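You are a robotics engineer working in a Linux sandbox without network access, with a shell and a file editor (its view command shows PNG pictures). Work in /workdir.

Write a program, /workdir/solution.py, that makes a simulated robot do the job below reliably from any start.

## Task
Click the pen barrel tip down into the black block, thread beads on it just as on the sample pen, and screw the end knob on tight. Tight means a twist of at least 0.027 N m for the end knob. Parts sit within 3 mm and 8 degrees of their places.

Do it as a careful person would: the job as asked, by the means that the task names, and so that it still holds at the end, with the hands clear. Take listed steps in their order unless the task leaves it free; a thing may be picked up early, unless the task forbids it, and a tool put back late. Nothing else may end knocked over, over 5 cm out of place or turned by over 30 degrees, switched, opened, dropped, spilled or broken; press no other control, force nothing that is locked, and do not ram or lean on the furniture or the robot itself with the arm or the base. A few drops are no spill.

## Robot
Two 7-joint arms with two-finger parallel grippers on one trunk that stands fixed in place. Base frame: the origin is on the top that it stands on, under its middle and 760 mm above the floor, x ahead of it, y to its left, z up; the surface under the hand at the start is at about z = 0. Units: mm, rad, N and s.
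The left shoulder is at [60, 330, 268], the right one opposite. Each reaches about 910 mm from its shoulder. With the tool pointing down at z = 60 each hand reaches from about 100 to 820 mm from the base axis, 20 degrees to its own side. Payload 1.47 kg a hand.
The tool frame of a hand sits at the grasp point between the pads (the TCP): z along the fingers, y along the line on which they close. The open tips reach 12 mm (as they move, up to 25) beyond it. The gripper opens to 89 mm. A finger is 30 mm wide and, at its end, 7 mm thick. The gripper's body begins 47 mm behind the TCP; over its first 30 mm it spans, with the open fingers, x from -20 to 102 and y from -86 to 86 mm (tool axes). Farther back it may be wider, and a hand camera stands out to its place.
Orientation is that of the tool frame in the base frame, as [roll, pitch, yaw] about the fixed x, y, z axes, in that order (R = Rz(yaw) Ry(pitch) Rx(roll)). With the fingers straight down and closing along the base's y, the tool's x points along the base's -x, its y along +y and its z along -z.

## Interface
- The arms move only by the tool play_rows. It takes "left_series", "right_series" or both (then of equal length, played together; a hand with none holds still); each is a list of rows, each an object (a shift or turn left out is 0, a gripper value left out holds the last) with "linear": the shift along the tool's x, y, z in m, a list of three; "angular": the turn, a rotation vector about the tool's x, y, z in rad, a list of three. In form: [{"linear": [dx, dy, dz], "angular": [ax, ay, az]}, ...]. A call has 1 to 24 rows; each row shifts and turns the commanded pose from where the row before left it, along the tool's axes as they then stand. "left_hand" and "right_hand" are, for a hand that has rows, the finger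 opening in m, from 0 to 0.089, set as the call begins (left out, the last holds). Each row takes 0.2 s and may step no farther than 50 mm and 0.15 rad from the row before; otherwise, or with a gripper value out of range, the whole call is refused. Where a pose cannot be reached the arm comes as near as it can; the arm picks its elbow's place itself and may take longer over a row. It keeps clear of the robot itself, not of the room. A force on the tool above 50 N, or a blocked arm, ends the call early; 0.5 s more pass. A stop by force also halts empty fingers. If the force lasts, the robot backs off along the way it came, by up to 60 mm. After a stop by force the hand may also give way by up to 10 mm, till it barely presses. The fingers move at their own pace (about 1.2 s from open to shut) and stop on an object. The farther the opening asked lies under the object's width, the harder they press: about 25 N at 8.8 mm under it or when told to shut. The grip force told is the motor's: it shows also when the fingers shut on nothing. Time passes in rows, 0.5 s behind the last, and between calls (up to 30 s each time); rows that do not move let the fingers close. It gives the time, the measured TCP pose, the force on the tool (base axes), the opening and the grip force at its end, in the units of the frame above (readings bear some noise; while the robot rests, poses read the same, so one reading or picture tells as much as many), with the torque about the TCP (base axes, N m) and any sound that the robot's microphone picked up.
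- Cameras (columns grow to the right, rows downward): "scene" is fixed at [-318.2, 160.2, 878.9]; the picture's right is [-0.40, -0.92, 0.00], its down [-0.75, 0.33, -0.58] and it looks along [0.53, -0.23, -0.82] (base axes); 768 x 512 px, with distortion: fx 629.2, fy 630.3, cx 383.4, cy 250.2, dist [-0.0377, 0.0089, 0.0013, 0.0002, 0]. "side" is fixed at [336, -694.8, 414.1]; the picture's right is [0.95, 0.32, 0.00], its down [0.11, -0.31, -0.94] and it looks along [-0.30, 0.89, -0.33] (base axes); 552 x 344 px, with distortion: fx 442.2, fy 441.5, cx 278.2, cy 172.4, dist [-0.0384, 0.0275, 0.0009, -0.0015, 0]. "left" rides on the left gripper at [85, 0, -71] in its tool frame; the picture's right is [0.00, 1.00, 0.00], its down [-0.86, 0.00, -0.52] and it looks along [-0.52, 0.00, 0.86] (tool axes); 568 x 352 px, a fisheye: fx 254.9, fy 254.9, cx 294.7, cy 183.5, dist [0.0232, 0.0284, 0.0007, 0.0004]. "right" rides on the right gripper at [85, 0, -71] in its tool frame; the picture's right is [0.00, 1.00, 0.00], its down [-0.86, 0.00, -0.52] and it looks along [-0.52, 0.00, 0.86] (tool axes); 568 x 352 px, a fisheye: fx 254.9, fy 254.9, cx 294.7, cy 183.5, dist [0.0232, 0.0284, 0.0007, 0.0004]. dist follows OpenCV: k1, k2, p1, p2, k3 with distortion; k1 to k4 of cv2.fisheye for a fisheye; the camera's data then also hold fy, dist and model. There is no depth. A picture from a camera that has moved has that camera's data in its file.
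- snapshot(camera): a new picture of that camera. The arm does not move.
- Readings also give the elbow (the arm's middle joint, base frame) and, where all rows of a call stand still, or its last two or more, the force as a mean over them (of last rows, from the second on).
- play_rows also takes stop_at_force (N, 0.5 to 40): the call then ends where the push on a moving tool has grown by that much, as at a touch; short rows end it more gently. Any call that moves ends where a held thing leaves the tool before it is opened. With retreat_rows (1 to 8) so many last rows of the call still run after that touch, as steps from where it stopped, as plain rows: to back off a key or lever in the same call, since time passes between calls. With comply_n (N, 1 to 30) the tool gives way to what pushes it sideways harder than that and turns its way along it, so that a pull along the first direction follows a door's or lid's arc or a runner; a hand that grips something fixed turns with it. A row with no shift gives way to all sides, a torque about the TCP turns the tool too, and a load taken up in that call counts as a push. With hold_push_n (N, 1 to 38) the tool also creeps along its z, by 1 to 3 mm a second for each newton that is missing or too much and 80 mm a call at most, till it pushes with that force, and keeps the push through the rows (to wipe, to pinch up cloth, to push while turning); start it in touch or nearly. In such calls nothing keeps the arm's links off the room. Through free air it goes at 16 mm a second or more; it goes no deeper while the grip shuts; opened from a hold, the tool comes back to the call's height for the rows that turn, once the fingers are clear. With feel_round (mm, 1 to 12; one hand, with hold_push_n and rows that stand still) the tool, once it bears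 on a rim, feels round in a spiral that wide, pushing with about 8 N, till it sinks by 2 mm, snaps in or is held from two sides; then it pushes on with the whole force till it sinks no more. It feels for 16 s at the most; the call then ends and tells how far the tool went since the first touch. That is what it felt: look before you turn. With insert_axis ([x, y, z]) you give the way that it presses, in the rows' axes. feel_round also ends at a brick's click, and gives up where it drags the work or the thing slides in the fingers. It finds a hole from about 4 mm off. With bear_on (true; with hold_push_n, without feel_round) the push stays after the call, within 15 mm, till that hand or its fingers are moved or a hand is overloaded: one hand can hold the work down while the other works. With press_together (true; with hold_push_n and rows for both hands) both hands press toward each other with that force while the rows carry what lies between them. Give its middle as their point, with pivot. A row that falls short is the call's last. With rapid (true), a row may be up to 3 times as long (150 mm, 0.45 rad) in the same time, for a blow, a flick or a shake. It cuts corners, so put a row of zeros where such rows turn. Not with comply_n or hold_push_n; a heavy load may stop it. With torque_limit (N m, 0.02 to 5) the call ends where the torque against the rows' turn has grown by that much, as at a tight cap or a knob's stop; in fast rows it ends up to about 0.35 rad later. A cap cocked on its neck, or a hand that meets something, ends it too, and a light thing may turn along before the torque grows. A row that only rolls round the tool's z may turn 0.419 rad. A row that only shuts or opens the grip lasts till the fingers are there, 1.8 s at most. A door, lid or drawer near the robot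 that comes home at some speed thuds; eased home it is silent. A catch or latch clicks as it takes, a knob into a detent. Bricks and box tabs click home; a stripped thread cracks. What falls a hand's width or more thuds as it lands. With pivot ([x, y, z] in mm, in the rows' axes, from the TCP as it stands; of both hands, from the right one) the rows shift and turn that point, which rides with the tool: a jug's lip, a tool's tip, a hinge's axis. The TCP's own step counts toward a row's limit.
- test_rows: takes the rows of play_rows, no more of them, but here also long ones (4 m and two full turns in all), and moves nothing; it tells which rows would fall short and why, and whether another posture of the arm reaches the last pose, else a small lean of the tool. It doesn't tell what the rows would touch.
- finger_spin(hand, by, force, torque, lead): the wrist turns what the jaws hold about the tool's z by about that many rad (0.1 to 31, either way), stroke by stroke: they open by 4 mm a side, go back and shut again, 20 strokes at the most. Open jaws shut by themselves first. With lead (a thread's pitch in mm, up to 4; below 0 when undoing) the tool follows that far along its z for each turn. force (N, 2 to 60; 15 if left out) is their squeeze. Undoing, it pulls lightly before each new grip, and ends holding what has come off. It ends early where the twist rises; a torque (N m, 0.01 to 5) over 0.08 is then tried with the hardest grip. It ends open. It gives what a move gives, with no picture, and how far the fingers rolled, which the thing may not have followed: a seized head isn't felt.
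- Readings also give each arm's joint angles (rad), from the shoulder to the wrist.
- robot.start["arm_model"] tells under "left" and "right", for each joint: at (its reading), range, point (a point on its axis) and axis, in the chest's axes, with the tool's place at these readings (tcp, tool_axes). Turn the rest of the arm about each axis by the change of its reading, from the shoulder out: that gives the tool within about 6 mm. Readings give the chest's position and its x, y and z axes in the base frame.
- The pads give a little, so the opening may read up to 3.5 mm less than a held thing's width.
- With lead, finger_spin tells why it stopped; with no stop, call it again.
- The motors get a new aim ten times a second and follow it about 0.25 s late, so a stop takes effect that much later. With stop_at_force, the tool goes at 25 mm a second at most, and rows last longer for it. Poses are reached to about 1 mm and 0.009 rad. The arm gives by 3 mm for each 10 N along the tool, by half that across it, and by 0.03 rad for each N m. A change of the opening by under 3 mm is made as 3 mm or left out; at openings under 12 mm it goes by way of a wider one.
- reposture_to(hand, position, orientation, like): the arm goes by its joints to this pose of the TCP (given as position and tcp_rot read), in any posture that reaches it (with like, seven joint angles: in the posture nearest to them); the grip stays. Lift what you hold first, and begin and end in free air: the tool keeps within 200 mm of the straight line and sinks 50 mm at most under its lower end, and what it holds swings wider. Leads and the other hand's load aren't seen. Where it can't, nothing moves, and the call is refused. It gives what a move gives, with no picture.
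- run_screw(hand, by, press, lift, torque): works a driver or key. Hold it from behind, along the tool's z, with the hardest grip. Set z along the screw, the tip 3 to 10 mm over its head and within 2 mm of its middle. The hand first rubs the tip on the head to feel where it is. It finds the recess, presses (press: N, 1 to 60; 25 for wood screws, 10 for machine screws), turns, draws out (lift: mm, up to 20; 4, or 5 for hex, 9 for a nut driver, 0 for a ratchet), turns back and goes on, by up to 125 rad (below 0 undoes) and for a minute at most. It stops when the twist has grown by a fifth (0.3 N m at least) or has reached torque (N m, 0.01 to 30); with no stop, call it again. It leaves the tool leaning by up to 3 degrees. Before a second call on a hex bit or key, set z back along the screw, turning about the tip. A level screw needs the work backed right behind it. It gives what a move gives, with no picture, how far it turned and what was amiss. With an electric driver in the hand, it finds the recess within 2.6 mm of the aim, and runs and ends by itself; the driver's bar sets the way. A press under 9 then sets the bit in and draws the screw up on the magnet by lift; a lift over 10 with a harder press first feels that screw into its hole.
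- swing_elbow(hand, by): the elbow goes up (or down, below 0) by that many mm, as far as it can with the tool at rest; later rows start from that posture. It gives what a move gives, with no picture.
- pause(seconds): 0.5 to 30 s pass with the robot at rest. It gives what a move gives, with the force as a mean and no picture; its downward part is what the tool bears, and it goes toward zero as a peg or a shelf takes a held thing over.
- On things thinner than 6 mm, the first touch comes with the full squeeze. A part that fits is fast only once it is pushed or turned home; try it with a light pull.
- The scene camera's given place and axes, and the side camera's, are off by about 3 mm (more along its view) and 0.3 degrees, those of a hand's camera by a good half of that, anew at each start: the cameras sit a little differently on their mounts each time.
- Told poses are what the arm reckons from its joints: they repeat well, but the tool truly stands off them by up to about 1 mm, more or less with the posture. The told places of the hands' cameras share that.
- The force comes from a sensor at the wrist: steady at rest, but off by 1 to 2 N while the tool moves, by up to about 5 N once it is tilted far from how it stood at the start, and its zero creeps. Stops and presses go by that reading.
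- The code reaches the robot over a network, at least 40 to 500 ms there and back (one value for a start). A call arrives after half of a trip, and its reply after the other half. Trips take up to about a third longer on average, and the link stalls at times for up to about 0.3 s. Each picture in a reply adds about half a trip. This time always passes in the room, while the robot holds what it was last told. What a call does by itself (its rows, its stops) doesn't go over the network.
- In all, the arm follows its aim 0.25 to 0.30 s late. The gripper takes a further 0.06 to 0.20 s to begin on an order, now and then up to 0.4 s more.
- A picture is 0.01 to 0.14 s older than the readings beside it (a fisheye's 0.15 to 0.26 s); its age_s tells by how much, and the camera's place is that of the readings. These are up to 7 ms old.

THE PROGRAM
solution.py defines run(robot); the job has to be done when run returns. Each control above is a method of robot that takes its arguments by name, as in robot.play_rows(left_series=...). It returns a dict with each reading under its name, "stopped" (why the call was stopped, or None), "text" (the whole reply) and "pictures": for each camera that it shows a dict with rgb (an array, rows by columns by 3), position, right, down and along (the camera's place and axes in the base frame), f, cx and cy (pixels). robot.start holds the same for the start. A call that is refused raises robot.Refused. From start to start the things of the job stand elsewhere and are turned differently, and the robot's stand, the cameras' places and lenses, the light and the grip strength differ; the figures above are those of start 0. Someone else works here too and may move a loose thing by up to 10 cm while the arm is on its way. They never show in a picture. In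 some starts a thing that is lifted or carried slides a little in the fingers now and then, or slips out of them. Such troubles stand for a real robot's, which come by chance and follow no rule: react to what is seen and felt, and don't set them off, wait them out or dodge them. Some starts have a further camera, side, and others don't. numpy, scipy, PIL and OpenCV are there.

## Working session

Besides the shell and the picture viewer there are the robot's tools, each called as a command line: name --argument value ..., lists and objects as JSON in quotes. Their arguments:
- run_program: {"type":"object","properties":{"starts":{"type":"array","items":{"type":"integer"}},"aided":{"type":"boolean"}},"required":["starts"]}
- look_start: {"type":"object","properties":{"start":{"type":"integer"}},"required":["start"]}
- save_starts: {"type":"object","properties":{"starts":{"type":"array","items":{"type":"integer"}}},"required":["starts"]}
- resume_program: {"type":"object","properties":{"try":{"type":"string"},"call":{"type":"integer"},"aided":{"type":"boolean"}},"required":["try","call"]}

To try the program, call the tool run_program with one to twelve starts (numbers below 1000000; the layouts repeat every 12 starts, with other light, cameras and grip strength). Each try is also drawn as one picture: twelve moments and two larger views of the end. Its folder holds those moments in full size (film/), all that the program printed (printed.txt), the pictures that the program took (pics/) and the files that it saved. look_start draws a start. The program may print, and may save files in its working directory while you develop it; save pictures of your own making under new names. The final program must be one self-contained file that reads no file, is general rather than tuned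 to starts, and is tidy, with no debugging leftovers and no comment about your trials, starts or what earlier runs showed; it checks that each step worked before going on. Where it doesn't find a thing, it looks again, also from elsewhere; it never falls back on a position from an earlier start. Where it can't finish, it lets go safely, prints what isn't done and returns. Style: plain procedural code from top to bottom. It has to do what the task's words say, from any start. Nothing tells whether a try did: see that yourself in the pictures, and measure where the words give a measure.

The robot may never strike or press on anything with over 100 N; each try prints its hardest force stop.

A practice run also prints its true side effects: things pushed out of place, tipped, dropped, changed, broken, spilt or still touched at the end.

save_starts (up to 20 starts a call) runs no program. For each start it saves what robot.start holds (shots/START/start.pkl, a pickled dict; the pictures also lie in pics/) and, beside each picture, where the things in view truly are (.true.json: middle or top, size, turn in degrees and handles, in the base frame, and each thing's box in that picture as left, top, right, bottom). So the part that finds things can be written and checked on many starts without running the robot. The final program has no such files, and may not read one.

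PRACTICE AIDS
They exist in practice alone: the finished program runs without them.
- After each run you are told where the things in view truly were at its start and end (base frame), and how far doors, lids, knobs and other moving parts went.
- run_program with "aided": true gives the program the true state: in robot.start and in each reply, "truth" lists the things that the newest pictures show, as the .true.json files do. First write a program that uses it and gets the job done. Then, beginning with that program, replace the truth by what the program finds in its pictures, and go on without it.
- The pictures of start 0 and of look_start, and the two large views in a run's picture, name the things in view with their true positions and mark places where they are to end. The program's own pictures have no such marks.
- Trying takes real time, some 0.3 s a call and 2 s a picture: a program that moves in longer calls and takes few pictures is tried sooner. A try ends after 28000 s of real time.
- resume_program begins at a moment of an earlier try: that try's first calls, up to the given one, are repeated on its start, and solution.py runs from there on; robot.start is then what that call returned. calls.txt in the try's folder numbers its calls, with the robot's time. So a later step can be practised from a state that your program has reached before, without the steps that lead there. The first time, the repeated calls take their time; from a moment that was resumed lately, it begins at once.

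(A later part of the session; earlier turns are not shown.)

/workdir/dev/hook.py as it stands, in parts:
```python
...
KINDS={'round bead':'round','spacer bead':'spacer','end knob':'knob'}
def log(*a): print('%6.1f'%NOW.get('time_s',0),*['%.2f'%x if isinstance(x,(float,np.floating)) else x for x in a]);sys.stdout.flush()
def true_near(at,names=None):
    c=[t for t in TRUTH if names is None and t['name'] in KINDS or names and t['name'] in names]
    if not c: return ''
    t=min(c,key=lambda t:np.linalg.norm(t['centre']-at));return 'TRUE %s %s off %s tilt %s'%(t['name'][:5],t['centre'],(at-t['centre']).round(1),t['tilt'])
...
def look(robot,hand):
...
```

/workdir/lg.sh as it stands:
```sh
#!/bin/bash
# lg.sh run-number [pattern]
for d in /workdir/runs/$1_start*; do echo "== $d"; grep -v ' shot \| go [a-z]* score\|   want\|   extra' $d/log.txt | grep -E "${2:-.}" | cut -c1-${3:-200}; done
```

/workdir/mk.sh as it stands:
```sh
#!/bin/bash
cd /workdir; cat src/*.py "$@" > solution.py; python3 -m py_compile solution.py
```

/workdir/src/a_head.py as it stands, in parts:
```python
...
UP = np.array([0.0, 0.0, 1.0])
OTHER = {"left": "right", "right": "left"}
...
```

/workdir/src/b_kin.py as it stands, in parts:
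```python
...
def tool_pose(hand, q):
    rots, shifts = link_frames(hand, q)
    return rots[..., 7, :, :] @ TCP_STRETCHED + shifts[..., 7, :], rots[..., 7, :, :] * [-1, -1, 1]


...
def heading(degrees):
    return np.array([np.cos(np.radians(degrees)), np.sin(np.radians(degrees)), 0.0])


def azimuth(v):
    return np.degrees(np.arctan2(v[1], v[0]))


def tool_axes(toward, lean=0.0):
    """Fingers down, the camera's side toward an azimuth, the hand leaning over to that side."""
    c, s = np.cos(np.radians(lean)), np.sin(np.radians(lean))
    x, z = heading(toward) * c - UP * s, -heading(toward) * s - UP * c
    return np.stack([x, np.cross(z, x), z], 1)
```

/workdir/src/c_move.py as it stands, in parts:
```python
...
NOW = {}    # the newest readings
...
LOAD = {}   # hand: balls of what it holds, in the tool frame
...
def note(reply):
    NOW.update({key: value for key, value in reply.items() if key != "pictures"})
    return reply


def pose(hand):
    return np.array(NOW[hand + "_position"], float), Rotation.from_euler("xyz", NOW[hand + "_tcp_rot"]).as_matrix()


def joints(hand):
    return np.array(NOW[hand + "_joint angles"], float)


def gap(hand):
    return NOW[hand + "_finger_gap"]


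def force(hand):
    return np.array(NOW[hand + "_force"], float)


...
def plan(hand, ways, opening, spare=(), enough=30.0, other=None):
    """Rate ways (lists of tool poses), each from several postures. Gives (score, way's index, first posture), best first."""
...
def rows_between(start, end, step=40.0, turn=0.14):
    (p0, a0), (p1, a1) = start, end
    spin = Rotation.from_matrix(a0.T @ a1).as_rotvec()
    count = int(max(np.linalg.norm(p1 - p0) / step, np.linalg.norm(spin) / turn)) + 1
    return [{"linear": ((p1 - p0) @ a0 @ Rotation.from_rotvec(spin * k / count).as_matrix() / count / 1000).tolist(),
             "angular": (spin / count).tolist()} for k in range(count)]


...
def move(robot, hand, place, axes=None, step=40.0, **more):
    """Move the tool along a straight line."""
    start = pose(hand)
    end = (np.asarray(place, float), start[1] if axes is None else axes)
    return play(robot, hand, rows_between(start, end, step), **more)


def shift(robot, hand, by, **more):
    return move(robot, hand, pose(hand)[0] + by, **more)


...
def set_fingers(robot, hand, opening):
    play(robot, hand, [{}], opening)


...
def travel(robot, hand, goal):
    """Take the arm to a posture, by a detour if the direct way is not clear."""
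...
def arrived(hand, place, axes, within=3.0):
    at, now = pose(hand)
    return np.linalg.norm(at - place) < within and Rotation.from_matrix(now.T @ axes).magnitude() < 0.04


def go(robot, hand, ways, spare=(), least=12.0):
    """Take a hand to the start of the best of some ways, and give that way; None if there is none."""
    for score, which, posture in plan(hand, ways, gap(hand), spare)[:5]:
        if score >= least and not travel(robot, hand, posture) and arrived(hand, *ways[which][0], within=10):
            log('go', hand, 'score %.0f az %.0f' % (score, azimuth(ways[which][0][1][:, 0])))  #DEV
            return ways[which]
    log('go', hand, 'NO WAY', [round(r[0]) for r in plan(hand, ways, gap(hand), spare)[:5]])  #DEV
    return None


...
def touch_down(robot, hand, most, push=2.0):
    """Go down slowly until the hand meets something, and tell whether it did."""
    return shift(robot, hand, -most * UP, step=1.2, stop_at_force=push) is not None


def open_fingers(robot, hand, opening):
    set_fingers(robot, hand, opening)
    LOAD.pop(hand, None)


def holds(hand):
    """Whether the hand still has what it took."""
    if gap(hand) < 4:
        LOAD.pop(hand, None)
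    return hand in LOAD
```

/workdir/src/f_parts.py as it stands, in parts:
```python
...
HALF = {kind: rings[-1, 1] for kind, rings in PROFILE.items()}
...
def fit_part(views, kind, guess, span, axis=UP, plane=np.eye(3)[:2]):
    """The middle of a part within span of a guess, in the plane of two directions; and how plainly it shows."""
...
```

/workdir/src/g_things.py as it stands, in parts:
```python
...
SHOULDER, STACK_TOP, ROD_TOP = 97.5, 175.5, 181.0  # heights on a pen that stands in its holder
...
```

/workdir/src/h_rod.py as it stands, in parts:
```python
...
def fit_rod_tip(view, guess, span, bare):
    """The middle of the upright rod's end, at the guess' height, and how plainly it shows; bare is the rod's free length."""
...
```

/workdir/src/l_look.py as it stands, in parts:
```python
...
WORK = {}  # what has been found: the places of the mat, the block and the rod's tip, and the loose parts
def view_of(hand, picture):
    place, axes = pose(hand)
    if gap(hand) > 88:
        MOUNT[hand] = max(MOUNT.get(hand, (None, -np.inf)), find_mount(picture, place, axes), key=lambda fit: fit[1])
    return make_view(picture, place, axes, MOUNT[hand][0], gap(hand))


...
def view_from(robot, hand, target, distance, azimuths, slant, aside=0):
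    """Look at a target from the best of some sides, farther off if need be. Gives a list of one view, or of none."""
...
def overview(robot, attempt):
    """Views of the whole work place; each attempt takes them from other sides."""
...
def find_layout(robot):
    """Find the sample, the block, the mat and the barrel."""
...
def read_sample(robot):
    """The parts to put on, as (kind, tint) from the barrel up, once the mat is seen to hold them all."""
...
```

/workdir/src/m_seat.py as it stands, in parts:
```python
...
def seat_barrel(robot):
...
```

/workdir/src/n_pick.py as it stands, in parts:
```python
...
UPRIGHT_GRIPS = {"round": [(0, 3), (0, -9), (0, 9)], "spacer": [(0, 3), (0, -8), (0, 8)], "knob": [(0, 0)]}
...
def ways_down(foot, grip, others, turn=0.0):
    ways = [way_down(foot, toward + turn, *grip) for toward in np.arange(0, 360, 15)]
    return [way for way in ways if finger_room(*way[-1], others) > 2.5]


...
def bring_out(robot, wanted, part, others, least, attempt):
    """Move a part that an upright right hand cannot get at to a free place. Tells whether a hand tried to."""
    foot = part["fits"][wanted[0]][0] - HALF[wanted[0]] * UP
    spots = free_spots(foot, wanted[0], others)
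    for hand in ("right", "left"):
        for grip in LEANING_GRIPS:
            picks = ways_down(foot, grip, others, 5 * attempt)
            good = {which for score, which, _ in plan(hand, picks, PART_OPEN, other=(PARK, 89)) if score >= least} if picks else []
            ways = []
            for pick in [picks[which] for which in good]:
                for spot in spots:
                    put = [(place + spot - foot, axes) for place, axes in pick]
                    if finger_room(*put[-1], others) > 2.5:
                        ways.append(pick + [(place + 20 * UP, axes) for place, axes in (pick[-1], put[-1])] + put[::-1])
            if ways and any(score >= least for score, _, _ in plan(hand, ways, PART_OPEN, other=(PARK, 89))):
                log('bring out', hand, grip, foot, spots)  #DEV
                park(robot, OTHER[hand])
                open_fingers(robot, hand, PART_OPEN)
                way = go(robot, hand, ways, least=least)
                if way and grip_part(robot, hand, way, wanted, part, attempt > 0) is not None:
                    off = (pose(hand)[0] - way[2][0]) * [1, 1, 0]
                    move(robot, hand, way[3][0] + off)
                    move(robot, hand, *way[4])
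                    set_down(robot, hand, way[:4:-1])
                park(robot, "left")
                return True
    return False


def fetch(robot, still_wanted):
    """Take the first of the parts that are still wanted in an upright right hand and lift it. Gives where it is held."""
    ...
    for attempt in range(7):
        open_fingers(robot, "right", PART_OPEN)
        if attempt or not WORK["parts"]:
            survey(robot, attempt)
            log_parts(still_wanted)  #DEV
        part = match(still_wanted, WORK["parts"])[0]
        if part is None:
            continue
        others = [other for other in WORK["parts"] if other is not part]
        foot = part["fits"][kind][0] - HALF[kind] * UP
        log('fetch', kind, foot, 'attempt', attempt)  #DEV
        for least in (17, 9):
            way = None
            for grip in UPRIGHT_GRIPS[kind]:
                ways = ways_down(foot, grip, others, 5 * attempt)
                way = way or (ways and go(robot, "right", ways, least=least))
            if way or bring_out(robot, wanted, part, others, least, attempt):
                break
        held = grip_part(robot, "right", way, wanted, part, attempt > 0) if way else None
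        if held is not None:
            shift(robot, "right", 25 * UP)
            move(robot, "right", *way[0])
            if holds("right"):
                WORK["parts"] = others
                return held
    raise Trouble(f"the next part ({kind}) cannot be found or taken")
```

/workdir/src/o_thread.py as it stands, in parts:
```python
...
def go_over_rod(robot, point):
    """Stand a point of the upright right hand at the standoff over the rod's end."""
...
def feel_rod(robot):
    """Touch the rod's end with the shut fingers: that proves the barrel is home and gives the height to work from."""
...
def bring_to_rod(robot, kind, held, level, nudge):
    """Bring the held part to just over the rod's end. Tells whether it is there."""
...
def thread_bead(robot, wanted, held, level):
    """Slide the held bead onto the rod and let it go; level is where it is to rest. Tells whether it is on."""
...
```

```bash
cd /workdir && python3 - <<'E'
import re
p='src/c_move.py';s=open(p).read()
s=s.replace('''def go(robot, hand, ways, spare=(), least=12.0):
    """Take a hand to the start of the best of some ways, and give that way; None if there is none."""
    for score, which, posture in plan(hand, ways, gap(hand), spare)[:5]:
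        if score >= least and not travel(robot, hand, posture) and arrived(hand, *ways[which][0], within=10):
            log('go', hand, 'score %.0f az %.0f' % (score, azimuth(ways[which][0][1][:, 0])))  #DEV
            return ways[which]
    log('go', hand, 'NO WAY', [round(r[0]) for r in plan(hand, ways, gap(hand), spare)[:5]])  #DEV
    return None
''','''def in_reach(robot, hand, way):
    """Whether the arm, which keeps a margin of its own from the robot's body, would follow a way from where it stands."""
    stops = [pose(hand), *way[1:]]
    rows = [row for start, end in zip(stops, stops[1:]) for row in rows_between(start, end, 1000, 4)]
    text = robot.test_rows(**{hand + "_series": rows})["text"]
    if "fall short" in text: log('unreachable', text[:150])  #DEV
    return "fall short" not in text


def go(robot, hand, ways, spare=(), least=12.0, tested=False):
    """Take a hand to the start of the best of some ways, and give that way; None if there is none."""
    for score, which, posture in plan(hand, ways, gap(hand), spare)[:4] if ways else []:
        if score >= least and not travel(robot, hand, posture) and arrived(hand, *ways[which][0], within=10):
            log('go', hand, 'score %.0f az %.0f' % (score, azimuth(ways[which][0][1][:, 0])))  #DEV
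            if score < 19: log('tight', score, least)  #DEV
            if not tested or in_reach(robot, hand, ways[which]):
                return ways[which]
    return None
''')
open(p,'w').write(s)
p='src/n_pick.py';s=open(p).read()
s=s.replace('''        for least in (17, 9):
            way = None
            for grip in UPRIGHT_GRIPS[kind]:
                ways = ways_down(foot, grip, others, 5 * attempt)
                way = way or (ways and go(robot, "right", ways, least=least))
            if way or bring_out(robot, wanted, part, others, least, attempt):
                break
''','''        way = None
        for least in (17, 13, 9):
            for grip in UPRIGHT_GRIPS[kind]:
                way = way or go(robot, "right", ways_down(foot, grip, others, 5 * attempt), least=least, tested=True)
        if not way:
            any(bring_out(robot, wanted, part, others, least, attempt) for least in (17, 9))
''')
s=s.replace("way = go(robot, hand, ways, least=least)\n","way = go(robot, hand, ways, least=least - 4, tested=True)\n")
s=s.replace("others = [other for other in WORK[\"parts\"] if other is not part]","others = [other for other in WORK[\"parts\"] if other is not part and other[\"rating\"] > 1]")
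open(p,'w').write(s)
E
cat > dev/s3.py <<'E'
def trial(robot):
    note(robot.start);H='right'
    for hand in OTHER: view_of(hand,robot.start['pictures'][hand])
    rng=np.random.default_rng(int(abs(robot.start['right_position'][0]*1000+np.asarray(robot.start['pictures']['left']['rgb']).sum())))
    find_layout(robot);wanted=read_sample(robot);seat_barrel(robot);feel_rod(robot)
    level=SHOULDER
    for k in (0,1):
        kind=wanted[k][0];held=fetch(robot,wanted[k:])
        for r,mode in ((0.8,0),(1.3,0),(1.8,0),(2.3,0),(2.8,0),(2.5,1),(3.5,1)):
            a=rng.uniform(0,360);n=r*heading(a)[:2]
            if not bring_to_rod(robot,kind,held,level,n): log('LOST');break
            start=pose(H)[0];f0=force(H)
            st=touch_down(robot,H,2.5+8,6);d=start[2]-pose(H)[0][2]-2.5
            log('EXP',kind,'r',r,'az',a,'stop',st,'depth',d,'df',force(H)-f0,'along',(force(H)-f0)@heading(a))
            if mode:
                t=NOW['time_s']
                rep=note(robot.play_rows(right_series=[{}]*2,hold_push_n=3,feel_round=4))
                log('EXP feel',NOW['time_s']-t,rep['stopped'],pose(H)[0]-start,force(H)-f0,rep['text'][:300].replace('\n',' '))
            move(robot,H,pose(H)[0]*[1,1,0]+(start[2]+40)*UP)
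        if holds(H): thread_bead(robot,wanted[k],held,level)
        level+=2*HALF[kind]
    held=fetch(robot,wanted[-1:])
    for r in (2.5,1.8,1.2,0.6,0):
        a=rng.uniform(0,360);n=r*heading(a)[:2]
        go_over_rod(robot,held+[0,0,HALF['knob']])
        if not holds(H): log('LOST');break
        view=look(robot,H);place,axes=pose(H)
        middle,pr=fit_part([view],'knob',place+axes@held,[7,1.2],plane=axes.T[:2]);tip,rr=fit_rod_tip(view,WORK['tip'],3,40)
        held=(middle-place)@axes
        shift(robot,H,tip+(HALF['knob']+2.5)*UP-middle+[*n,0]);start=pose(H)[0];f0=force(H)
        st=touch_down(robot,H,8,3)
        log('EXP knob r',r,'az',a,'held',held,pr,rr,'depth',start[2]-pose(H)[0][2]-2.5,force(H)-f0)
        for turn in (0,4,4):
            if turn:
                rep=note(robot.play_rows(right_series=[{'angular':[0,0,0.3]}]*turn,hold_push_n=3,pivot=list(held*[1,1,0])))
                log('   turned',rep['stopped'],pose(H)[0]-start,force(H)-f0,NOW['right_moment'],NOW.get('heard'))
            p=pose(H)[0];look(robot,H);log('   at',true_near(pose(H)[0]+pose(H)[1]@held))
            st=shift(robot,H,5*UP,step=1,stop_at_force=5)
            log('   pull',st and st[:60],pose(H)[0]-p,force(H)-f0)
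            if st and turn: break
            touch_down(robot,H,8,3)
        back=int(round((-azimuth(pose(H)[1][:,0]))/17.2))
        if back>0: note(robot.play_rows(right_series=[{'angular':[0,0,-0.3]}]*(back+1),pivot=list(held*[1,1,0])))
        st=shift(robot,H,6*UP,step=1,stop_at_force=5);log('   off',st and st[:60],force(H)-f0)
        if st:
            note(robot.play_rows(right_series=[{'angular':[0,0,-0.3]}]*4,pivot=list(held*[1,1,0])))
            st=shift(robot,H,6*UP,step=1,stop_at_force=5);log('   off2',st and st[:60],force(H)-f0)
            if st: open_fingers(robot,H,23)
        shift(robot,H,50*UP)
        if st: break
    for k in [None]+list(range(2,len(wanted)-1)):
        try:
            if k is not None: held=fetch(robot,wanted[k:-1])
        except Trouble as e: log(e);continue
        if not holds(H): continue
        if k is None:
            go(robot,H,[[(WORK['mat'][:3]+[30,0,275],tool_axes(a))] for a in range(0,360,30)])
        A=tool_axes(0);goal=plan(H,[[(WORK['tip']+[0,0,85],A)]],gap(H))[0][2]
        q=joints(H);f=rng.uniform(0.05,0.8)
        travel(robot,H,q+(goal-q)*f)
        p,a=tool_pose(H,q+(goal-q)*(f+0.2));at=pose(H)[0];NOW.pop('heard',None)
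        move(robot,H,p,a,opening=23);LOAD.clear()
        log('DROP',wanted[-1 if k is None else k][0],at,'to',p,NOW.get('heard'))
        look(robot,H)
    set_fingers(robot,H,89)
    def wide(t,az,sl,d): view_from(robot,H,np.array(t,float),d,az,sl)
    for t in ([120,110,0],[130,-10,0],[80,200,0]):
        wide(t,np.arange(0,360,30),0,240);wide(t,np.arange(-150,-59,30),20,240);wide(t,np.arange(-30,91,30),20,240)
    overview(robot,0)
    log('END',[(t['name'][:5],t['centre'],t['tilt']) for t in TRUTH if t['name'] in KINDS])
E
./mk.sh dev/hook.py dev/s3.py
```

```text
(no output)
```

run_program --starts '[140,141,142,143,145,147]' --aided true

```text
start 140: the program ran to its end; ended at 989 s after 819 calls; force stops 0; side effects: bp bead4 is still touched; picture: runs/029_start140/film.png
truly, at the start (base frame, mm): steel pen block middle [139.0, 5.0, 24.0], turned -119.0 degrees; round bead middle [34.0, 138.0, 12.0], turned -86.0 degrees; spacer bead middle [-15.0, 218.0, 9.0], turned -86.0 degrees; round bead middle [74.0, 183.0, 12.0], turned -86.0 degrees; spacer bead middle [-6.0, 93.0, 9.0], turned -86.0 degrees; round bead middle [28.0, 222.0, 12.0], turned -86.0 degrees; spacer bead middle [77.0, 141.0, 9.0], turned -86.0 degrees; round bead middle [-12.0, 177.0, 12.0], turned -86.0 degrees; spacer bead middle [37.0, 96.0, 9.0], turned -86.0 degrees; round bead middle [80.0, 100.0, 12.0], turned -86.0 degrees; pen barrel middle [41.0, -93.0, 20.0], turned -176.0 degrees; end knob middle [31.0, 180.0, 13.0], turned -86.0 degrees; beaded pen middle [481.0, 70.0, 13.0], turned -108.0 degrees; satin pouch middle [461.0, 30.0, 2.0], turned -90.0 degrees; mesh gift bag middle [499.0, 43.0, 1.0], turned -90.0 degrees; rainbow slider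 bag middle [550.0, 50.0, 7.0], turned -90.0 degrees
truly, at the end (base frame, mm): steel pen block middle [139.0, 5.0, 24.0], turned -119.0 degrees; round bead middle [138.0, 4.0, 105.0], turned -71.0 degrees; spacer bead middle [66.0, 73.0, 6.0], turned -41.0 degrees; round bead middle [8.0, 74.0, 13.0], turned -145.0 degrees; spacer bead middle [125.0, 25.0, 54.0], turned -52.0 degrees; round bead middle [41.0, 6.0, 51.0], turned 111.0 degrees; spacer bead middle [107.0, 113.0, 5.0], turned -94.0 degrees; round bead middle [67.0, 113.0, 12.0], turned -62.0 degrees; spacer bead middle [138.0, 4.0, 113.0], turned -112.0 degrees; round bead middle [53.0, 132.0, 12.0], turned -85.0 degrees; pen barrel middle [138.0, 5.0, 97.0], turned -176.0 degrees; end knob middle [139.0, 24.0, 54.0], turned 1.0 degrees; sample pen middle [202.0, 140.0, 100.0], turned -90.0 degrees; flamingo pencil pouch flap middle [340.0, 72.0, 13.0], turned to -0.0 degrees (shut 0.0, open 40.0); flamingo pencil pouch zip slider middle [396.0, 169.0, 25.0], slid to 0.0 (shut 0.0, open 209.0); sample stand middle [203.0, 140.0, 24.0], turned -90.0 degrees
truly, parts that move: flamingo pencil pouch flap turns from 0 (shut) to 40 (open) degrees: -0 at the start, -0 to -0 on the way, -0 at the end; flamingo pencil pouch zip slider slides from 0 (shut) to 209 (open) mm: 0 at the start, 0 to 0 on the way, 0 at the end; stapler arm turns from 0 (shut) to 9 (open) degrees: -0 at the start, -0 to -0 on the way, -0 at the end; mesh zip pouch flap turns from 0 (shut) to 40 (open) degrees: -0 at the start, -0 to -0 on the way, -0 at the end; postal scale tare button slides from 0 (shut) to 2 (open) mm: -0 at the start, -0 to -0 on the way, -0 at the end; mesh zip pouch zip slider slides from 0 (shut) to 181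 (open) mm: 0 at the start, 0 to 0 on the way, 0 at the end

start 141: the program ran to its end; ended at 1020 s after 707 calls; force stops 0; side effects: none; picture: runs/029_start141/film.png
truly, at the start (base frame, mm): steel pen block middle [168.0, -3.0, 24.0], turned -99.0 degrees; round bead middle [61.0, 136.0, 12.0], turned -76.0 degrees; spacer bead middle [-1.0, 207.0, 9.0], turned -76.0 degrees; round bead middle [92.0, 187.0, 12.0], turned -76.0 degrees; spacer bead middle [29.0, 85.0, 9.0], turned -76.0 degrees; round bead middle [40.0, 218.0, 12.0], turned -76.0 degrees; spacer bead middle [103.0, 147.0, 9.0], turned -76.0 degrees; round bead middle [9.0, 167.0, 12.0], turned -76.0 degrees; spacer bead middle [71.0, 96.0, 9.0], turned -76.0 degrees; round bead middle [113.0, 106.0, 12.0], turned -76.0 degrees; pen barrel middle [129.0, -106.0, 20.0], turned 177.0 degrees; end knob middle [51.0, 177.0, 13.0], turned -76.0 degrees; beaded pen middle [481.0, 70.0, 13.0], turned -108.0 degrees; gem painting kit middle [417.0, 11.0, 10.0], turned -90.0 degrees; satin pouch middle [461.0, 30.0, 2.0], turned -90.0 degrees; mesh gift bag middle [499.0, 43.0, 1.0], turned -90.0 degrees
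truly, at the end (base frame, mm): steel pen block middle [168.0, -3.0, 24.0], turned -99.0 degrees; round bead middle [167.0, -5.0, 105.0], turned -75.0 degrees; spacer bead middle [37.0, 160.0, 9.0], turned -51.0 degrees; round bead middle [142.0, 121.0, 7.0], turned -134.0 degrees; spacer bead middle [78.0, 26.0, 3.0], turned -88.0 degrees; round bead middle [131.0, 46.0, 6.0], turned 110.0 degrees; spacer bead middle [103.0, 147.0, 9.0], turned -76.0 degrees; round bead middle [81.0, 99.0, 12.0], turned -159.0 degrees; spacer bead middle [167.0, -5.0, 113.0], turned -29.0 degrees; round bead middle [162.0, 15.0, 54.0], turned -155.0 degrees; pen barrel middle [167.0, -4.0, 97.0], turned -158.0 degrees; end knob middle [145.0, 88.0, 8.0], turned -81.0 degrees; sample pen middle [202.0, 141.0, 100.0], turned -90.0 degrees; rubber stamp middle [480.0, 550.0, 39.0], turned -80.0 degrees; flamingo pencil pouch flap middle [340.0, 72.0, 13.0], turned to -0.0 degrees (shut 0.0, open 40.0); flamingo pencil pouch zip slider middle [396.0, 169.0, 25.0], slid to 0.0 (shut 0.0, open 209.0)
truly, parts that move: flamingo pencil pouch flap turns from 0 (shut) to 40 (open) degrees: -0 at the start, -0 to -0 on the way, -0 at the end; flamingo pencil pouch zip slider slides from 0 (shut) to 209 (open) mm: 0 at the start, 0 to 0 on the way, 0 at the end; badge press lever turns from -80 (shut) to 6 (open) degrees: -80 at the start, -80 to -80 on the way, -80 at the end; mesh zip pouch flap turns from 0 (shut) to 40 (open) degrees: -0 at the start, -0 to -0 on the way, -0 at the end

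start 142: the program ran to its end; ended at 1090 s after 869 calls; force stops 0; side effects: none; picture: runs/029_start142/film.png
truly, at the start (base frame, mm): steel pen block middle [143.0, -21.0, 24.0], turned -102.0 degrees; round bead middle [36.0, 138.0, 12.0], turned -78.0 degrees; spacer bead middle [-23.0, 212.0, 9.0], turned -78.0 degrees; round bead middle [70.0, 188.0, 12.0], turned -78.0 degrees; spacer bead middle [3.0, 88.0, 9.0], turned -78.0 degrees; round bead middle [19.0, 220.0, 12.0], turned -78.0 degrees; spacer bead middle [79.0, 147.0, 9.0], turned -78.0 degrees; round bead middle [-14.0, 171.0, 12.0], turned -78.0 degrees; spacer bead middle [45.0, 97.0, 9.0], turned -78.0 degrees; round bead middle [87.0, 106.0, 12.0], turned -78.0 degrees; pen barrel middle [111.0, -119.0, 20.0], turned -162.0 degrees; end knob middle [28.0, 179.0, 13.0], turned -78.0 degrees; sample pen middle [202.0, 140.0, 100.0], turned -90.0 degrees; flamingo pencil pouch flap middle [340.0, 72.0, 13.0], turned to -0.0 degrees (shut 0.0, open 40.0); gem painting kit middle [417.0, 11.0, 10.0], turned -90.0 degrees; flamingo pencil pouch middle [335.0, 69.0, 10.0], turned -90.0 degrees
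truly, at the end (base frame, mm): steel pen block middle [143.0, -22.0, 24.0], turned -101.0 degrees; round bead middle [143.0, -23.0, 104.0], turned -72.0 degrees; spacer bead middle [143.0, -23.0, 112.0], turned 143.0 degrees; round bead middle [370.0, 624.0, 6.0], turned -80.0 degrees; spacer bead middle [86.0, 13.0, 3.0], turned 61.0 degrees; round bead middle [121.0, 2.0, 54.0], turned 104.0 degrees; spacer bead middle [68.0, 100.0, 9.0], turned -72.0 degrees; round bead middle [75.0, 73.0, 6.0], turned -101.0 degrees; spacer bead middle [122.0, 128.0, 3.0], turned 152.0 degrees; round bead middle [89.0, 106.0, 12.0], turned -85.0 degrees; pen barrel middle [143.0, -23.0, 96.0], turned 141.0 degrees; end knob middle [123.0, 83.0, 6.0], turned -134.0 degrees; sample pen middle [202.0, 140.0, 100.0], turned -90.0 degrees; rubber stamp middle [480.0, 550.0, 39.0], turned -80.0 degrees; flamingo pencil pouch flap middle [340.0, 72.0, 13.0], turned to -0.0 degrees (shut 0.0, open 40.0); flamingo pencil pouch middle [335.0, 69.0, 10.0], turned -90.0 degrees
truly, parts that move: flamingo pencil pouch flap turns from 0 (shut) to 40 (open) degrees: -0 at the start, -0 to -0 on the way, -0 at the end; badge press lever turns from -80 (shut) to 6 (open) degrees: -80 at the start, -80 to -80 on the way, -80 at the end; flamingo pencil pouch zip slider slides from 0 (shut) to 209 (open) mm: 0 at the start, 0 to 0 on the way, 0 at the end; mesh zip pouch flap turns from 0 (shut) to 40 (open) degrees: -0 at the start, -0 to -0 on the way, -0 at the end; postal scale tare button slides from 0 (shut) to 2 (open) mm: -0 at the start, -0 to -0 on the way, -0 at the end

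start 143: the program ran to its end; ended at 813 s after 471 calls; force stops 0; side effects: none; picture: runs/029_start143/film.png
truly, at the start (base frame, mm): steel pen block middle [163.0, 11.0, 24.0], turned -101.0 degrees; round bead middle [35.0, 149.0, 12.0], turned -83.0 degrees; spacer bead middle [-18.0, 227.0, 9.0], turned -83.0 degrees; round bead middle [73.0, 196.0, 12.0], turned -83.0 degrees; spacer bead middle [-3.0, 102.0, 9.0], turned -83.0 degrees; round bead middle [25.0, 232.0, 12.0], turned -83.0 degrees; spacer bead middle [78.0, 154.0, 9.0], turned -83.0 degrees; round bead middle [-13.0, 186.0, 12.0], turned -83.0 degrees; spacer bead middle [40.0, 107.0, 9.0], turned -83.0 degrees; round bead middle [83.0, 112.0, 12.0], turned -83.0 degrees; pen barrel middle [54.0, -120.0, 20.0], turned -174.0 degrees; end knob middle [30.0, 191.0, 13.0], turned -83.0 degrees; beaded pen middle [481.0, 70.0, 13.0], turned -108.0 degrees; flamingo pencil pouch zip slider middle [396.0, 169.0, 25.0], slid to 0.0 (shut 0.0, open 209.0); rubber stamp middle [480.0, 550.0, 39.0], turned -80.0 degrees; wrapped leopard purse middle [402.0, 138.0, 12.0], turned -90.0 degrees
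truly, at the end (base frame, mm): steel pen block middle [163.0, 11.0, 24.0], turned -101.0 degrees; round bead middle [164.0, 11.0, 104.0], turned -66.0 degrees; spacer bead middle [-18.0, 227.0, 9.0], turned -83.0 degrees; round bead middle [73.0, 196.0, 12.0], turned -83.0 degrees; spacer bead middle [-3.0, 102.0, 9.0], turned -83.0 degrees; round bead middle [25.0, 232.0, 12.0], turned -83.0 degrees; spacer bead middle [78.0, 154.0, 9.0], turned -83.0 degrees; round bead middle [-13.0, 186.0, 12.0], turned -83.0 degrees; spacer bead middle [164.0, 11.0, 112.0], turned -102.0 degrees; round bead middle [83.0, 112.0, 12.0], turned -83.0 degrees; pen barrel middle [164.0, 11.0, 96.0], turned 145.0 degrees; end knob middle [30.0, 191.0, 13.0], turned -83.0 degrees; sample pen middle [202.0, 140.0, 100.0], turned -90.0 degrees; bead board middle [32.0, 170.0, 3.0], turned -83.0 degrees; rubber stamp middle [480.0, 550.0, 39.0], turned -80.0 degrees; ink pad middle [460.0, 680.0, 8.0], turned -90.0 degrees
truly, parts that move: flamingo pencil pouch zip slider slides from 0 (shut) to 209 (open) mm: 0 at the start, 0 to 0 on the way, 0 at the end; flamingo pencil pouch flap turns from 0 (shut) to 40 (open) degrees: -0 at the start, -0 to -0 on the way, -0 at the end; badge press lever turns from -80 (shut) to 6 (open) degrees: -80 at the start, -80 to -80 on the way, -80 at the end; mesh zip pouch flap turns from 0 (shut) to 40 (open) degrees: -0 at the start, -0 to -0 on the way, -0 at the end

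start 145: the program ran to its end; ended at 1376 s after 1020 calls; force stops 0; side effects: none; picture: runs/029_start145/film.png
truly, at the start (base frame, mm): steel pen block middle [103.0, 18.0, 24.0], turned -94.0 degrees; round bead middle [85.0, 149.0, 12.0], turned -87.0 degrees; spacer bead middle [39.0, 231.0, 9.0], turned -87.0 degrees; round bead middle [126.0, 193.0, 12.0], turned -87.0 degrees; spacer bead middle [44.0, 105.0, 9.0], turned -87.0 degrees; round bead middle [82.0, 233.0, 12.0], turned -87.0 degrees; spacer bead middle [128.0, 151.0, 9.0], turned -87.0 degrees; round bead middle [40.0, 189.0, 12.0], turned -87.0 degrees; spacer bead middle [87.0, 107.0, 9.0], turned -87.0 degrees; round bead middle [130.0, 109.0, 12.0], turned -87.0 degrees; pen barrel middle [90.0, -115.0, 20.0], turned 179.0 degrees; end knob middle [83.0, 191.0, 13.0], turned -87.0 degrees; sample pen middle [202.0, 140.0, 100.0], turned -90.0 degrees; flamingo pencil pouch flap middle [340.0, 72.0, 13.0], turned to -0.0 degrees (shut 0.0, open 40.0); gem painting kit middle [417.0, 11.0, 10.0], turned -90.0 degrees; beaded pen middle [481.0, 70.0, 13.0], turned -108.0 degrees
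truly, at the end (base frame, mm): steel pen block middle [103.0, 18.0, 24.0], turned -94.0 degrees; round bead middle [104.0, 17.0, 104.0], turned -40.0 degrees; spacer bead middle [80.0, 90.0, 9.0], turned -145.0 degrees; round bead middle [134.0, 134.0, 14.0], turned -88.0 degrees; spacer bead middle [166.0, 42.0, 6.0], turned 162.0 degrees; round bead middle [111.0, 66.0, 7.0], turned 177.0 degrees; spacer bead middle [131.0, 146.0, 9.0], turned -93.0 degrees; round bead middle [87.0, 113.0, 12.0], turned -46.0 degrees; spacer bead middle [104.0, 17.0, 112.0], turned -51.0 degrees; round bead middle [163.0, 151.0, 6.0], turned -8.0 degrees; pen barrel middle [104.0, 18.0, 96.0], turned 149.0 degrees; end knob middle [120.0, 139.0, 13.0], turned 20.0 degrees; sample pen middle [202.0, 140.0, 100.0], turned -90.0 degrees; rubber stamp middle [480.0, 550.0, 39.0], turned -80.0 degrees; flamingo pencil pouch flap middle [340.0, 72.0, 13.0], turned to -0.0 degrees (shut 0.0, open 40.0); flamingo pencil pouch zip slider middle [396.0, 169.0, 25.0], slid to 0.0 (shut 0.0, open 209.0)
truly, parts that move: flamingo pencil pouch flap turns from 0 (shut) to 40 (open) degrees: -0 at the start, -0 to -0 on the way, -0 at the end; flamingo pencil pouch zip slider slides from 0 (shut) to 209 (open) mm: 0 at the start, 0 to 0 on the way, 0 at the end; badge press lever turns from -80 (shut) to 6 (open) degrees: -80 at the start, -80 to -80 on the way, -80 at the end; mesh zip pouch flap turns from 0 (shut) to 40 (open) degrees: -0 at the start, -0 to -0 on the way, -0 at the end

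start 147: the program ran to its end; ended at 587 s after 334 calls; force stops 0; side effects: none; picture: runs/029_start147/film.png
truly, at the start (base frame, mm): steel pen block middle [103.0, -61.0, 24.0], turned -74.0 degrees; round bead middle [19.0, 135.0, 12.0], turned -91.0 degrees; spacer bead middle [-23.0, 219.0, 9.0], turned -91.0 degrees; round bead middle [63.0, 176.0, 12.0], turned -91.0 degrees; spacer bead middle [-25.0, 93.0, 9.0], turned -91.0 degrees; round bead middle [20.0, 219.0, 12.0], turned -91.0 degrees; spacer bead middle [62.0, 134.0, 9.0], turned -91.0 degrees; round bead middle [-23.0, 177.0, 12.0], turned -91.0 degrees; spacer bead middle [18.0, 93.0, 9.0], turned -91.0 degrees; round bead middle [61.0, 92.0, 12.0], turned -91.0 degrees; pen barrel middle [-39.0, -155.0, 20.0], turned 147.0 degrees; end knob middle [20.0, 177.0, 13.0], turned -91.0 degrees; rubber stamp middle [430.0, 500.0, 39.0], turned -80.0 degrees; ink pad middle [410.0, 630.0, 8.0], turned -90.0 degrees; flamingo pencil pouch zip slider middle [346.0, 119.0, 25.0], slid to 0.0 (shut 0.0, open 209.0); sample pen middle [152.0, 90.0, 100.0], turned -90.0 degrees
truly, at the end (base frame, mm): steel pen block middle [103.0, -61.0, 24.0], turned -74.0 degrees; round bead middle [102.0, -62.0, 104.0], turned -54.0 degrees; spacer bead middle [-23.0, 219.0, 9.0], turned -91.0 degrees; round bead middle [63.0, 176.0, 12.0], turned -91.0 degrees; spacer bead middle [-25.0, 93.0, 9.0], turned -91.0 degrees; round bead middle [20.0, 218.0, 12.0], turned -90.0 degrees; spacer bead middle [62.0, 134.0, 9.0], turned -91.0 degrees; round bead middle [-23.0, 177.0, 12.0], turned -91.0 degrees; spacer bead middle [102.0, -61.0, 112.0], turned -99.0 degrees; round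 bead middle [61.0, 92.0, 12.0], turned -91.0 degrees; pen barrel middle [102.0, -61.0, 96.0], turned 172.0 degrees; end knob middle [20.0, 177.0, 13.0], turned -91.0 degrees; bead board middle [19.0, 156.0, 3.0], turned -91.0 degrees; sample pen middle [152.0, 90.0, 100.0], turned -90.0 degrees; badge press lever middle [772.0, 630.0, 250.0], turned to -80.0 degrees (shut -80.0, open 6.0); rubber stamp middle [430.0, 500.0, 39.0], turned -80.0 degrees
truly, parts that move: flamingo pencil pouch zip slider slides from 0 (shut) to 209 (open) mm: 0 at the start, 0 to 0 on the way, 0 at the end; badge press lever turns from -80 (shut) to 6 (open) degrees: -80 at the start, -80 to -80 on the way, -80 at the end; flamingo pencil pouch flap turns from 0 (shut) to 40 (open) degrees: -0 at the start, -0 to -0 on the way, -0 at the end; stapler arm turns from 0 (shut) to 9 (open) degrees: -0 at the start, -0 to -0 on the way, -0 at the end
```

```bash
cd /workdir; ./lg.sh 029 'EXP (round|spacer)' 150 | awk '/==/{next}{print $3,$5,$9,$11,$(NF)}' | sort -k1,1 -k2,2n | awk '{k=$1" "$2; a[k]=a[k]" "$4"/"$5} END{for(k in a) print k,a[k]}' | sort; ./lg.sh 029 'EXP feel' 230 | head -14; ./lg.sh 029 'CRASH|Error|LOST|Trouble' 200
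```

```text
round 0.80  7.80/-0.18 8.10/-0.09 8.20/-0.47 8.20/0.20 8.70/-0.47 9.00/-0.13
round 1.30  7.80/-0.28 8.00/0.06 8.30/-0.12 8.50/-0.07 8.70/-0.16 1.00/-0.08
round 1.80  8.20/-0.11 8.80/-0.37 9.00/-0.10 -0.80/0.26 0.10/-0.30 0.70/0.46
round 2.30  8.10/-0.30 8.20/-0.73 8.40/-0.32 -0.20/-0.59 0.10/-0.34 0.10/0.18
round 2.50  -0.50/-0.23 -0.80/-0.35 0.20/0.29 0.50/0.08 0.70/0.00 1.10/-0.08
round 2.80  -0.50/-0.43 -0.60/0.22 0.10/0.01 0.20/0.22 0.30/0.11 0.50/0.33
round 3.50  -0.10/-0.09 -0.30/0.03 -0.80/-0.01 0.10/-0.27 0.30/0.09 0.80/0.43
spacer 0.80  7.90/-0.23 8.00/-0.36 8.30/-0.10 8.50/0.01 8.70/-0.17 8.70/-0.67
spacer 1.30  7.90/-0.03 8.20/-0.17 8.40/-0.71 8.50/0.02 8.60/0.19 -0.50/-0.81
spacer 1.80  7.70/0.40 7.90/-0.46 8.50/-0.61 8.60/-0.13 8.90/-0.53 0.70/-0.52
spacer 2.30  8.00/-0.61 8.30/-0.10 -0.10/0.55 -0.70/-0.30 0.10/-0.11 0.20/-0.30
spacer 2.50  7.70/-0.73 -0.20/-0.02 -0.80/-0.26 -0.90/-0.30 -1.20/-0.02 0.10/0.35
spacer 2.80  8.10/0.10 -0.30/0.15 -0.90/-0.17 0.10/0.22 0.30/-0.18 0.30/-0.58
spacer 3.50  -0.60/-0.09 -0.80/-0.08 -0.90/-0.10 -2.00/-0.14 0.30/0.10 0.60/0.18
== /workdir/runs/029_start140
 279.0 EXP feel 9.20 None [ -0.7   0.6 -47.8] [-0.1  0.4  0. ] time_s: 279.0 left_position: [470.9, 600.1, 323.4] left_tcp_rot: [-3.136, 0.087, 2.075] left_force: [0.3, -0.2, 0.0] left_mean force: [0.32, -0.04, -0.11] left_moment:
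 303.7 EXP feel 17.20 None [-0.7 -0.7 -1.7] [0.  0.  2.8] time_s: 303.7 left_position: [470.8, 600.1, 323.5] left_tcp_rot: [-3.136, 0.087, 2.075] left_force: [0.4, 0.0, -0.2] left_mean force: [0.33, -0.03, -0.1] left_moment: [-0.0
 391.8 EXP feel 15.00 None [  2.1   2.2 -50.1] [-0.2 -0.7  0.2] time_s: 391.8 left_position: [470.9, 600.1, 323.4] left_tcp_rot: [-3.136, 0.087, 2.075] left_force: [0.4, 0.1, 0.1] left_mean force: [0.35, 0.02, 0.07] left_moment: [
 416.6 EXP feel 17.20 None [ 6.5 -0.4 -3.9] [-0.1  1.3  4. ] time_s: 416.6 left_position: [470.9, 600.1, 323.5] left_tcp_rot: [-3.136, 0.087, 2.075] left_force: [0.4, 0.1, 0.3] left_mean force: [0.34, 0.06, 0.06] left_moment: [-0.
== /workdir/runs/029_start141
 221.8 EXP feel 11.80 None [ -2.9   1.1 -51. ] [ 0.2 -0.5 -0.5] time_s: 221.8 left_position: [471.5, 599.7, 323.0] left_tcp_rot: [-3.135, 0.084, 2.07] left_force: [0.7, 0.5, 0.2] left_mean force: [0.58, 0.46, -0.08] left_moment: [
 242.5 EXP feel 12.50 None [ -0.1   4.  -50.4] [ 0.5  0.1 -0.3] time_s: 242.5 left_position: [471.5, 599.7, 323.0] left_tcp_rot: [-3.135, 0.084, 2.07] left_force: [0.5, 0.6, -0.2] left_mean force: [0.51, 0.57, -0.08] left_moment: 
 352.1 EXP feel 19.50 None [ -1.6   3.7 -49. ] [ 0.3 -0.9  0.7] time_s: 352.1 left_position: [471.5, 599.7, 323.0] left_tcp_rot: [-3.135, 0.084, 2.07] left_force: [0.6, 0.3, 0.1] left_mean force: [0.71, 0.58, -0.08] left_moment: [
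 377.6 EXP feel 17.30 None [-1.2 -0.6 -0.5] [ 0.3 -0.3  3.3] time_s: 377.6 left_position: [471.5, 599.7, 323.0] left_tcp_rot: [-3.135, 0.084, 2.07] left_force: [0.6, 0.5, -0.2] left_mean force: [0.57, 0.59, -0.07] left_moment: [-0
== /workdir/runs/029_start142
 219.9 EXP feel 17.20 None [-0.5  0.8 -1.7] [ 0.4 -0.3  3.6] time_s: 219.9 left_position: [471.4, 600.1, 322.8] left_tcp_rot: [-3.133, 0.087, 2.07] left_force: [-0.2, 0.2, 0.5] left_mean force: [-0.01, 0.1, 0.54] left_moment: [-0.
 247.2 EXP feel 19.80 None [ -4.6   1.9 -49.7] [-0.1  0.3 -0.1] time_s: 247.2 left_position: [471.4, 600.1, 322.8] left_tcp_rot: [-3.133, 0.087, 2.07] left_force: [0.0, 0.0, 0.7] left_mean force: [0.0, 0.04, 0.71] left_moment: [0.
 339.5 EXP feel 12.60 None [  0.6   0.8 -74.2] [1.2 1.1 0.7] time_s: 339.5 left_position: [471.5, 600.0, 322.8] left_tcp_rot: [-3.133, 0.087, 2.07] left_force: [0.1, 0.1, 0.9] left_mean force: [0.06, -0.09, 0.75] left_moment: [0.0
== /workdir/runs/029_start140
== /workdir/runs/029_start141
== /workdir/runs/029_start142
== /workdir/runs/029_start143
CRASH Traceback (most recent call last):
    raise Trouble(f"the next part ({kind}) cannot be found or taken")
<run_path>.Trouble: the next part (knob) cannot be found or taken
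== /workdir/runs/029_start145
== /workdir/runs/029_start147
CRASH Traceback (most recent call last):
    raise Trouble("the hand cannot get over the mat")
<run_path>.Trouble: the hand cannot get over the mat
```

```bash
cd /workdir && ./lg.sh 029 'EXP knob|turned|  at |pull|  off' 150 | head -75
```

```text
== /workdir/runs/029_start140
 450.6 EXP knob r 2.50 az 270.36 held [-0.37  0.06 19.3 ] 2.93 3.76 depth -1.10 [0.2 0.8 0.1]
 450.6    at TRUE end k [139.0, 3.0, 187.0] off [-0.  -0.7  0.4] tilt 1
 453.6    pull None [0.  0.  4.4] [-0.1 -0.5 -0.3]
 457.0    turned None [-0.2  0.2 -1.2] [-0.5  0.3  4.4] [-0.01, 0.12, 0.0] snap
 457.0    at TRUE end k [139.0, 3.0, 187.0] off [-0.1 -0.3  0.6] tilt 1
 460.1    pull stopped in row 6 (right hand): the force on the tool changed [ 0.1 -0.7  0. ] [ 0.1  1.  -1. ]
 463.8    off None [ 0.1 -0.4 -0.1]
 471.1 EXP knob r 1.80 az 66.77 held [-0.25  0.12 19.3 ] 3.15 2.44 depth 0.10 [-0.6 -0.6  0.6]
 471.1    at TRUE end k [140.0, 5.0, 188.0] off [ 0.1  0.4 -0.3] tilt 0
 474.1    pull None [ 0.4 -0.6  5.3] [0.  0.  0.2]
 477.2    turned None [-0.1 -0.3 -2.6] [-0.6 -0.6  2.6] [-0.03, 0.08, 0.0] snap
 477.2    at TRUE end k [140.0, 6.0, 188.0] off [ 0.2 -0.6 -0.3] tilt 0
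 480.2    pull stopped in row 6 (right hand): the force on the tool changed [-0.4 -0.4  0.1] [ 0.  -0.3 -1. ]
 483.8    off None [ 0.   0.3 -0.3]
 490.7 EXP knob r 1.20 az 358.51 held [-0.43  0.06 19.3 ] 2.99 3.66 depth -1.80 [0.  0.5 0.3]
 490.7    at TRUE end k [140.0, 5.0, 188.0] off [-0.2  0.1  0.2] tilt 0
 493.5    pull stopped in row 5 (right hand): the force on the tool changed [0.1 0.2 0.2] [-0.2  0.2  0.1]
 496.1    turned None [-0.3 -0.1 -0.8] [-0.7  0.2  3. ] [-0.08, 0.09, 0.01] snap
 496.1    at TRUE end k [140.0, 5.0, 188.0] off [-0.1  0.2  0.1] tilt 0
 499.1    pull stopped in row 6 (right hand): the force on the tool changed [ 0.2 -0.1  0. ] [-0.4  0.6 -0.9]
 502.8    off None [-0.1  0.2  0. ]
 510.0 EXP knob r 0.60 az 228.08 held [-0.43 -0.12 19.3 ] 2.89 3.59 depth -2.50 [-0.4 -0.2  2.2]
 510.0    at TRUE end k [139.0, 5.0, 188.0] off [-0.2 -0.3  0.4] tilt 0
 512.9    pull None [-0.2 -0.1  4.8] [-0.5 -0.6  1.2]
 516.4    turned None [-0.1  0.2 -0.5] [-0.9 -0.3  5.8] [0.01, 0.08, 0.0] snap
 516.4    at TRUE end k [139.0, 5.0, 188.0] off [-0.1  0.  -0.1] tilt 0
 519.5    pull stopped in row 6 (right hand): the force on the tool changed [-0.1 -0.9  0.2] [-0.6  0.1  0.4]
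 523.1    off None [-1.  -0.4  1.3]
 530.0 EXP knob r 0 az 296.00 held [-0.37  0.12 19.3 ] 3.10 3.90 depth -1.00 [ 0.5 -0.2  0. ]
 530.0    at TRUE end k [137.0, 4.0, 188.0] off [0.7 0.1 0.4] tilt 1
 532.6    pull stopped in row 5 (right hand): the force on the tool changed [-0.3 -0.5  0.3] [ 0.2 -0.3 -0.1]
 535.2    turned None [ 0.3 -0.6 -1.7] [0.1 0.1 2.8] [-0.01, 0.07, 0.01] snap
 535.2    at TRUE end k [138.0, 4.0, 188.0] off [-0.2  0.2  0.2] tilt 1
 538.2    pull stopped in row 6 (right hand): the force on the tool changed [-0.1 -0.5  0.1] [ 0.1 -0.3 -0.7]
 541.9    off None [ 0.1 -0.1  0.2]
== /workdir/runs/029_start141
 414.9 EXP knob r 2.50 az 225.91 held [-1.16  0.19 19.4 ] 2.69 3.89 depth 0.30 [0.4 0.7 0.5]
 414.9    at TRUE end k [165.0, -5.0, 187.0] off [ 0.1 -0.4  0.2] tilt 1
 418.2    pull None [-0.7 -0.4  4.7] [0.5 0.4 0.4]
 421.7    turned None [-0.4 -0.4 -2.9] [0.3 0.1 4.5] [0.16, -0.13, 0.0] snap
 421.7    at TRUE end k [165.0, -4.0, 187.0] off [-0.  -0.7  0.1] tilt 1
 425.2    pull stopped in row 6 (right hand): the force on the tool changed [-0.2 -0.9  0.1] [ 0.7  0.5 -0.6]
 429.0    off None [ 0.5  0.4 -0.2]
 436.8 EXP knob r 1.80 az 181.39 held [-1.29  0.12 19.4 ] 2.65 3.84 depth -0.50 [1.  0.7 0. ]
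 436.8    at TRUE end k [164.0, -5.0, 187.0] off [0.1 0.  0.5] tilt 1
 439.8    pull stopped in row 5 (right hand): the force on the tool changed [-0.1 -0.4  0.2] [ 0.3 -0.1  0.1]
 442.8    turned None [-0.4 -1.3 -2.4] [1.  1.1 2.6] [0.14, -0.1, 0.0] snap
 442.8    at TRUE end k [164.0, -4.0, 187.0] off [-0.3 -0.6  0.1] tilt 1
 446.2    pull stopped in row 6 (right hand): the force on the tool changed [ 0.3 -0.3  0. ] [ 0.8  0.3 -0.8]
 449.9    off None [ 0.4 -0.1  0. ]
 457.6 EXP knob r 1.20 az 301.37 held [-1.29  0.06 19.4 ] 2.61 3.62 depth -0.60 [0.1 0.4 0.4]
 457.6    at TRUE end k [166.0, -5.0, 188.0] off [ 0.  -0.4 -0.5] tilt 1
 460.9    pull None [ 0.1 -0.1  5. ] [0.1 0.1 0.3]
 464.1    turned None [-0.8 -1.2 -1.9] [0.4 0.6 2.6] [0.11, -0.07, 0.0] snap
 464.1    at TRUE end k [166.0, -5.0, 188.0] off [ 0.1 -0.3 -0.5] tilt 1
 467.5    pull stopped in row 6 (right hand): the force on the tool changed [ 0.  -0.3  0.1] [ 0.4  0.5 -0.7]
 471.2    off None [0.4 0.3 0. ]
 478.9 EXP knob r 0.60 az 224.95 held [-0.92 -0.12 19.4 ] 2.43 3.44 depth -0.40 [0.8 0.2 0.2]
 478.9    at TRUE end k [166.0, -6.0, 188.0] off [ 0.2  0.1 -0.2] tilt 1
 481.9    pull stopped in row 5 (right hand): the force on the tool changed [-0.1 -0.5  0.3] [ 1.  -0.1  0. ]
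 484.7    turned None [-0.2 -0.2 -2.3] [ 0.3 -0.1  3.1] [0.21, -0.13, 0.02] snap
 484.7    at TRUE end k [166.0, -5.0, 188.0] off [ 0.5 -0.6 -0.4] tilt 1
 488.0    pull stopped in row 6 (right hand): the force on the tool changed [-0.5 -0.5  0.1] [ 0.5 -0.1 -0.5]
 491.8    off None [ 0.8 -0.1  0.2]
 499.5 EXP knob r 0 az 222.54 held [-0.79 -0.19 19.4 ] 2.45 3.81 depth -0.50 [0.2 0.5 0.2]
 499.5    at TRUE end k [165.0, -6.0, 188.0] off [ 0.1  0.4 -0.1] tilt 1
 502.8    pull None [ 0.1 -0.1  4.5] [ 0.2  0.  -0.5]
 506.1    turned None [-0.6  0.2 -1.7] [0.4 0.4 3.4] [0.2, -0.08, 0.01] snap
 506.1    at TRUE end k [165.0, -5.0, 188.0] off [ 0.3 -0.2  0.2] tilt 1
 509.6    pull stopped in row 6 (right hand): the force on the tool changed [-0.2 -0.8  0.3] [ 0.6  0.7 -1.1]
 513.4    off None [ 0.1  0.2 -0.4]
== /workdir/runs/029_start142
 434.5 EXP knob r 2.50 az 233.45 held [-0.24  0.12 19.1 ] 2.45 3.12 depth 0.90 [-0.3  0.6  0.2]
 434.5    at TRUE end k [142.0, -25.0, 187.0] off [0.7 0.7 0.4] tilt 1
```

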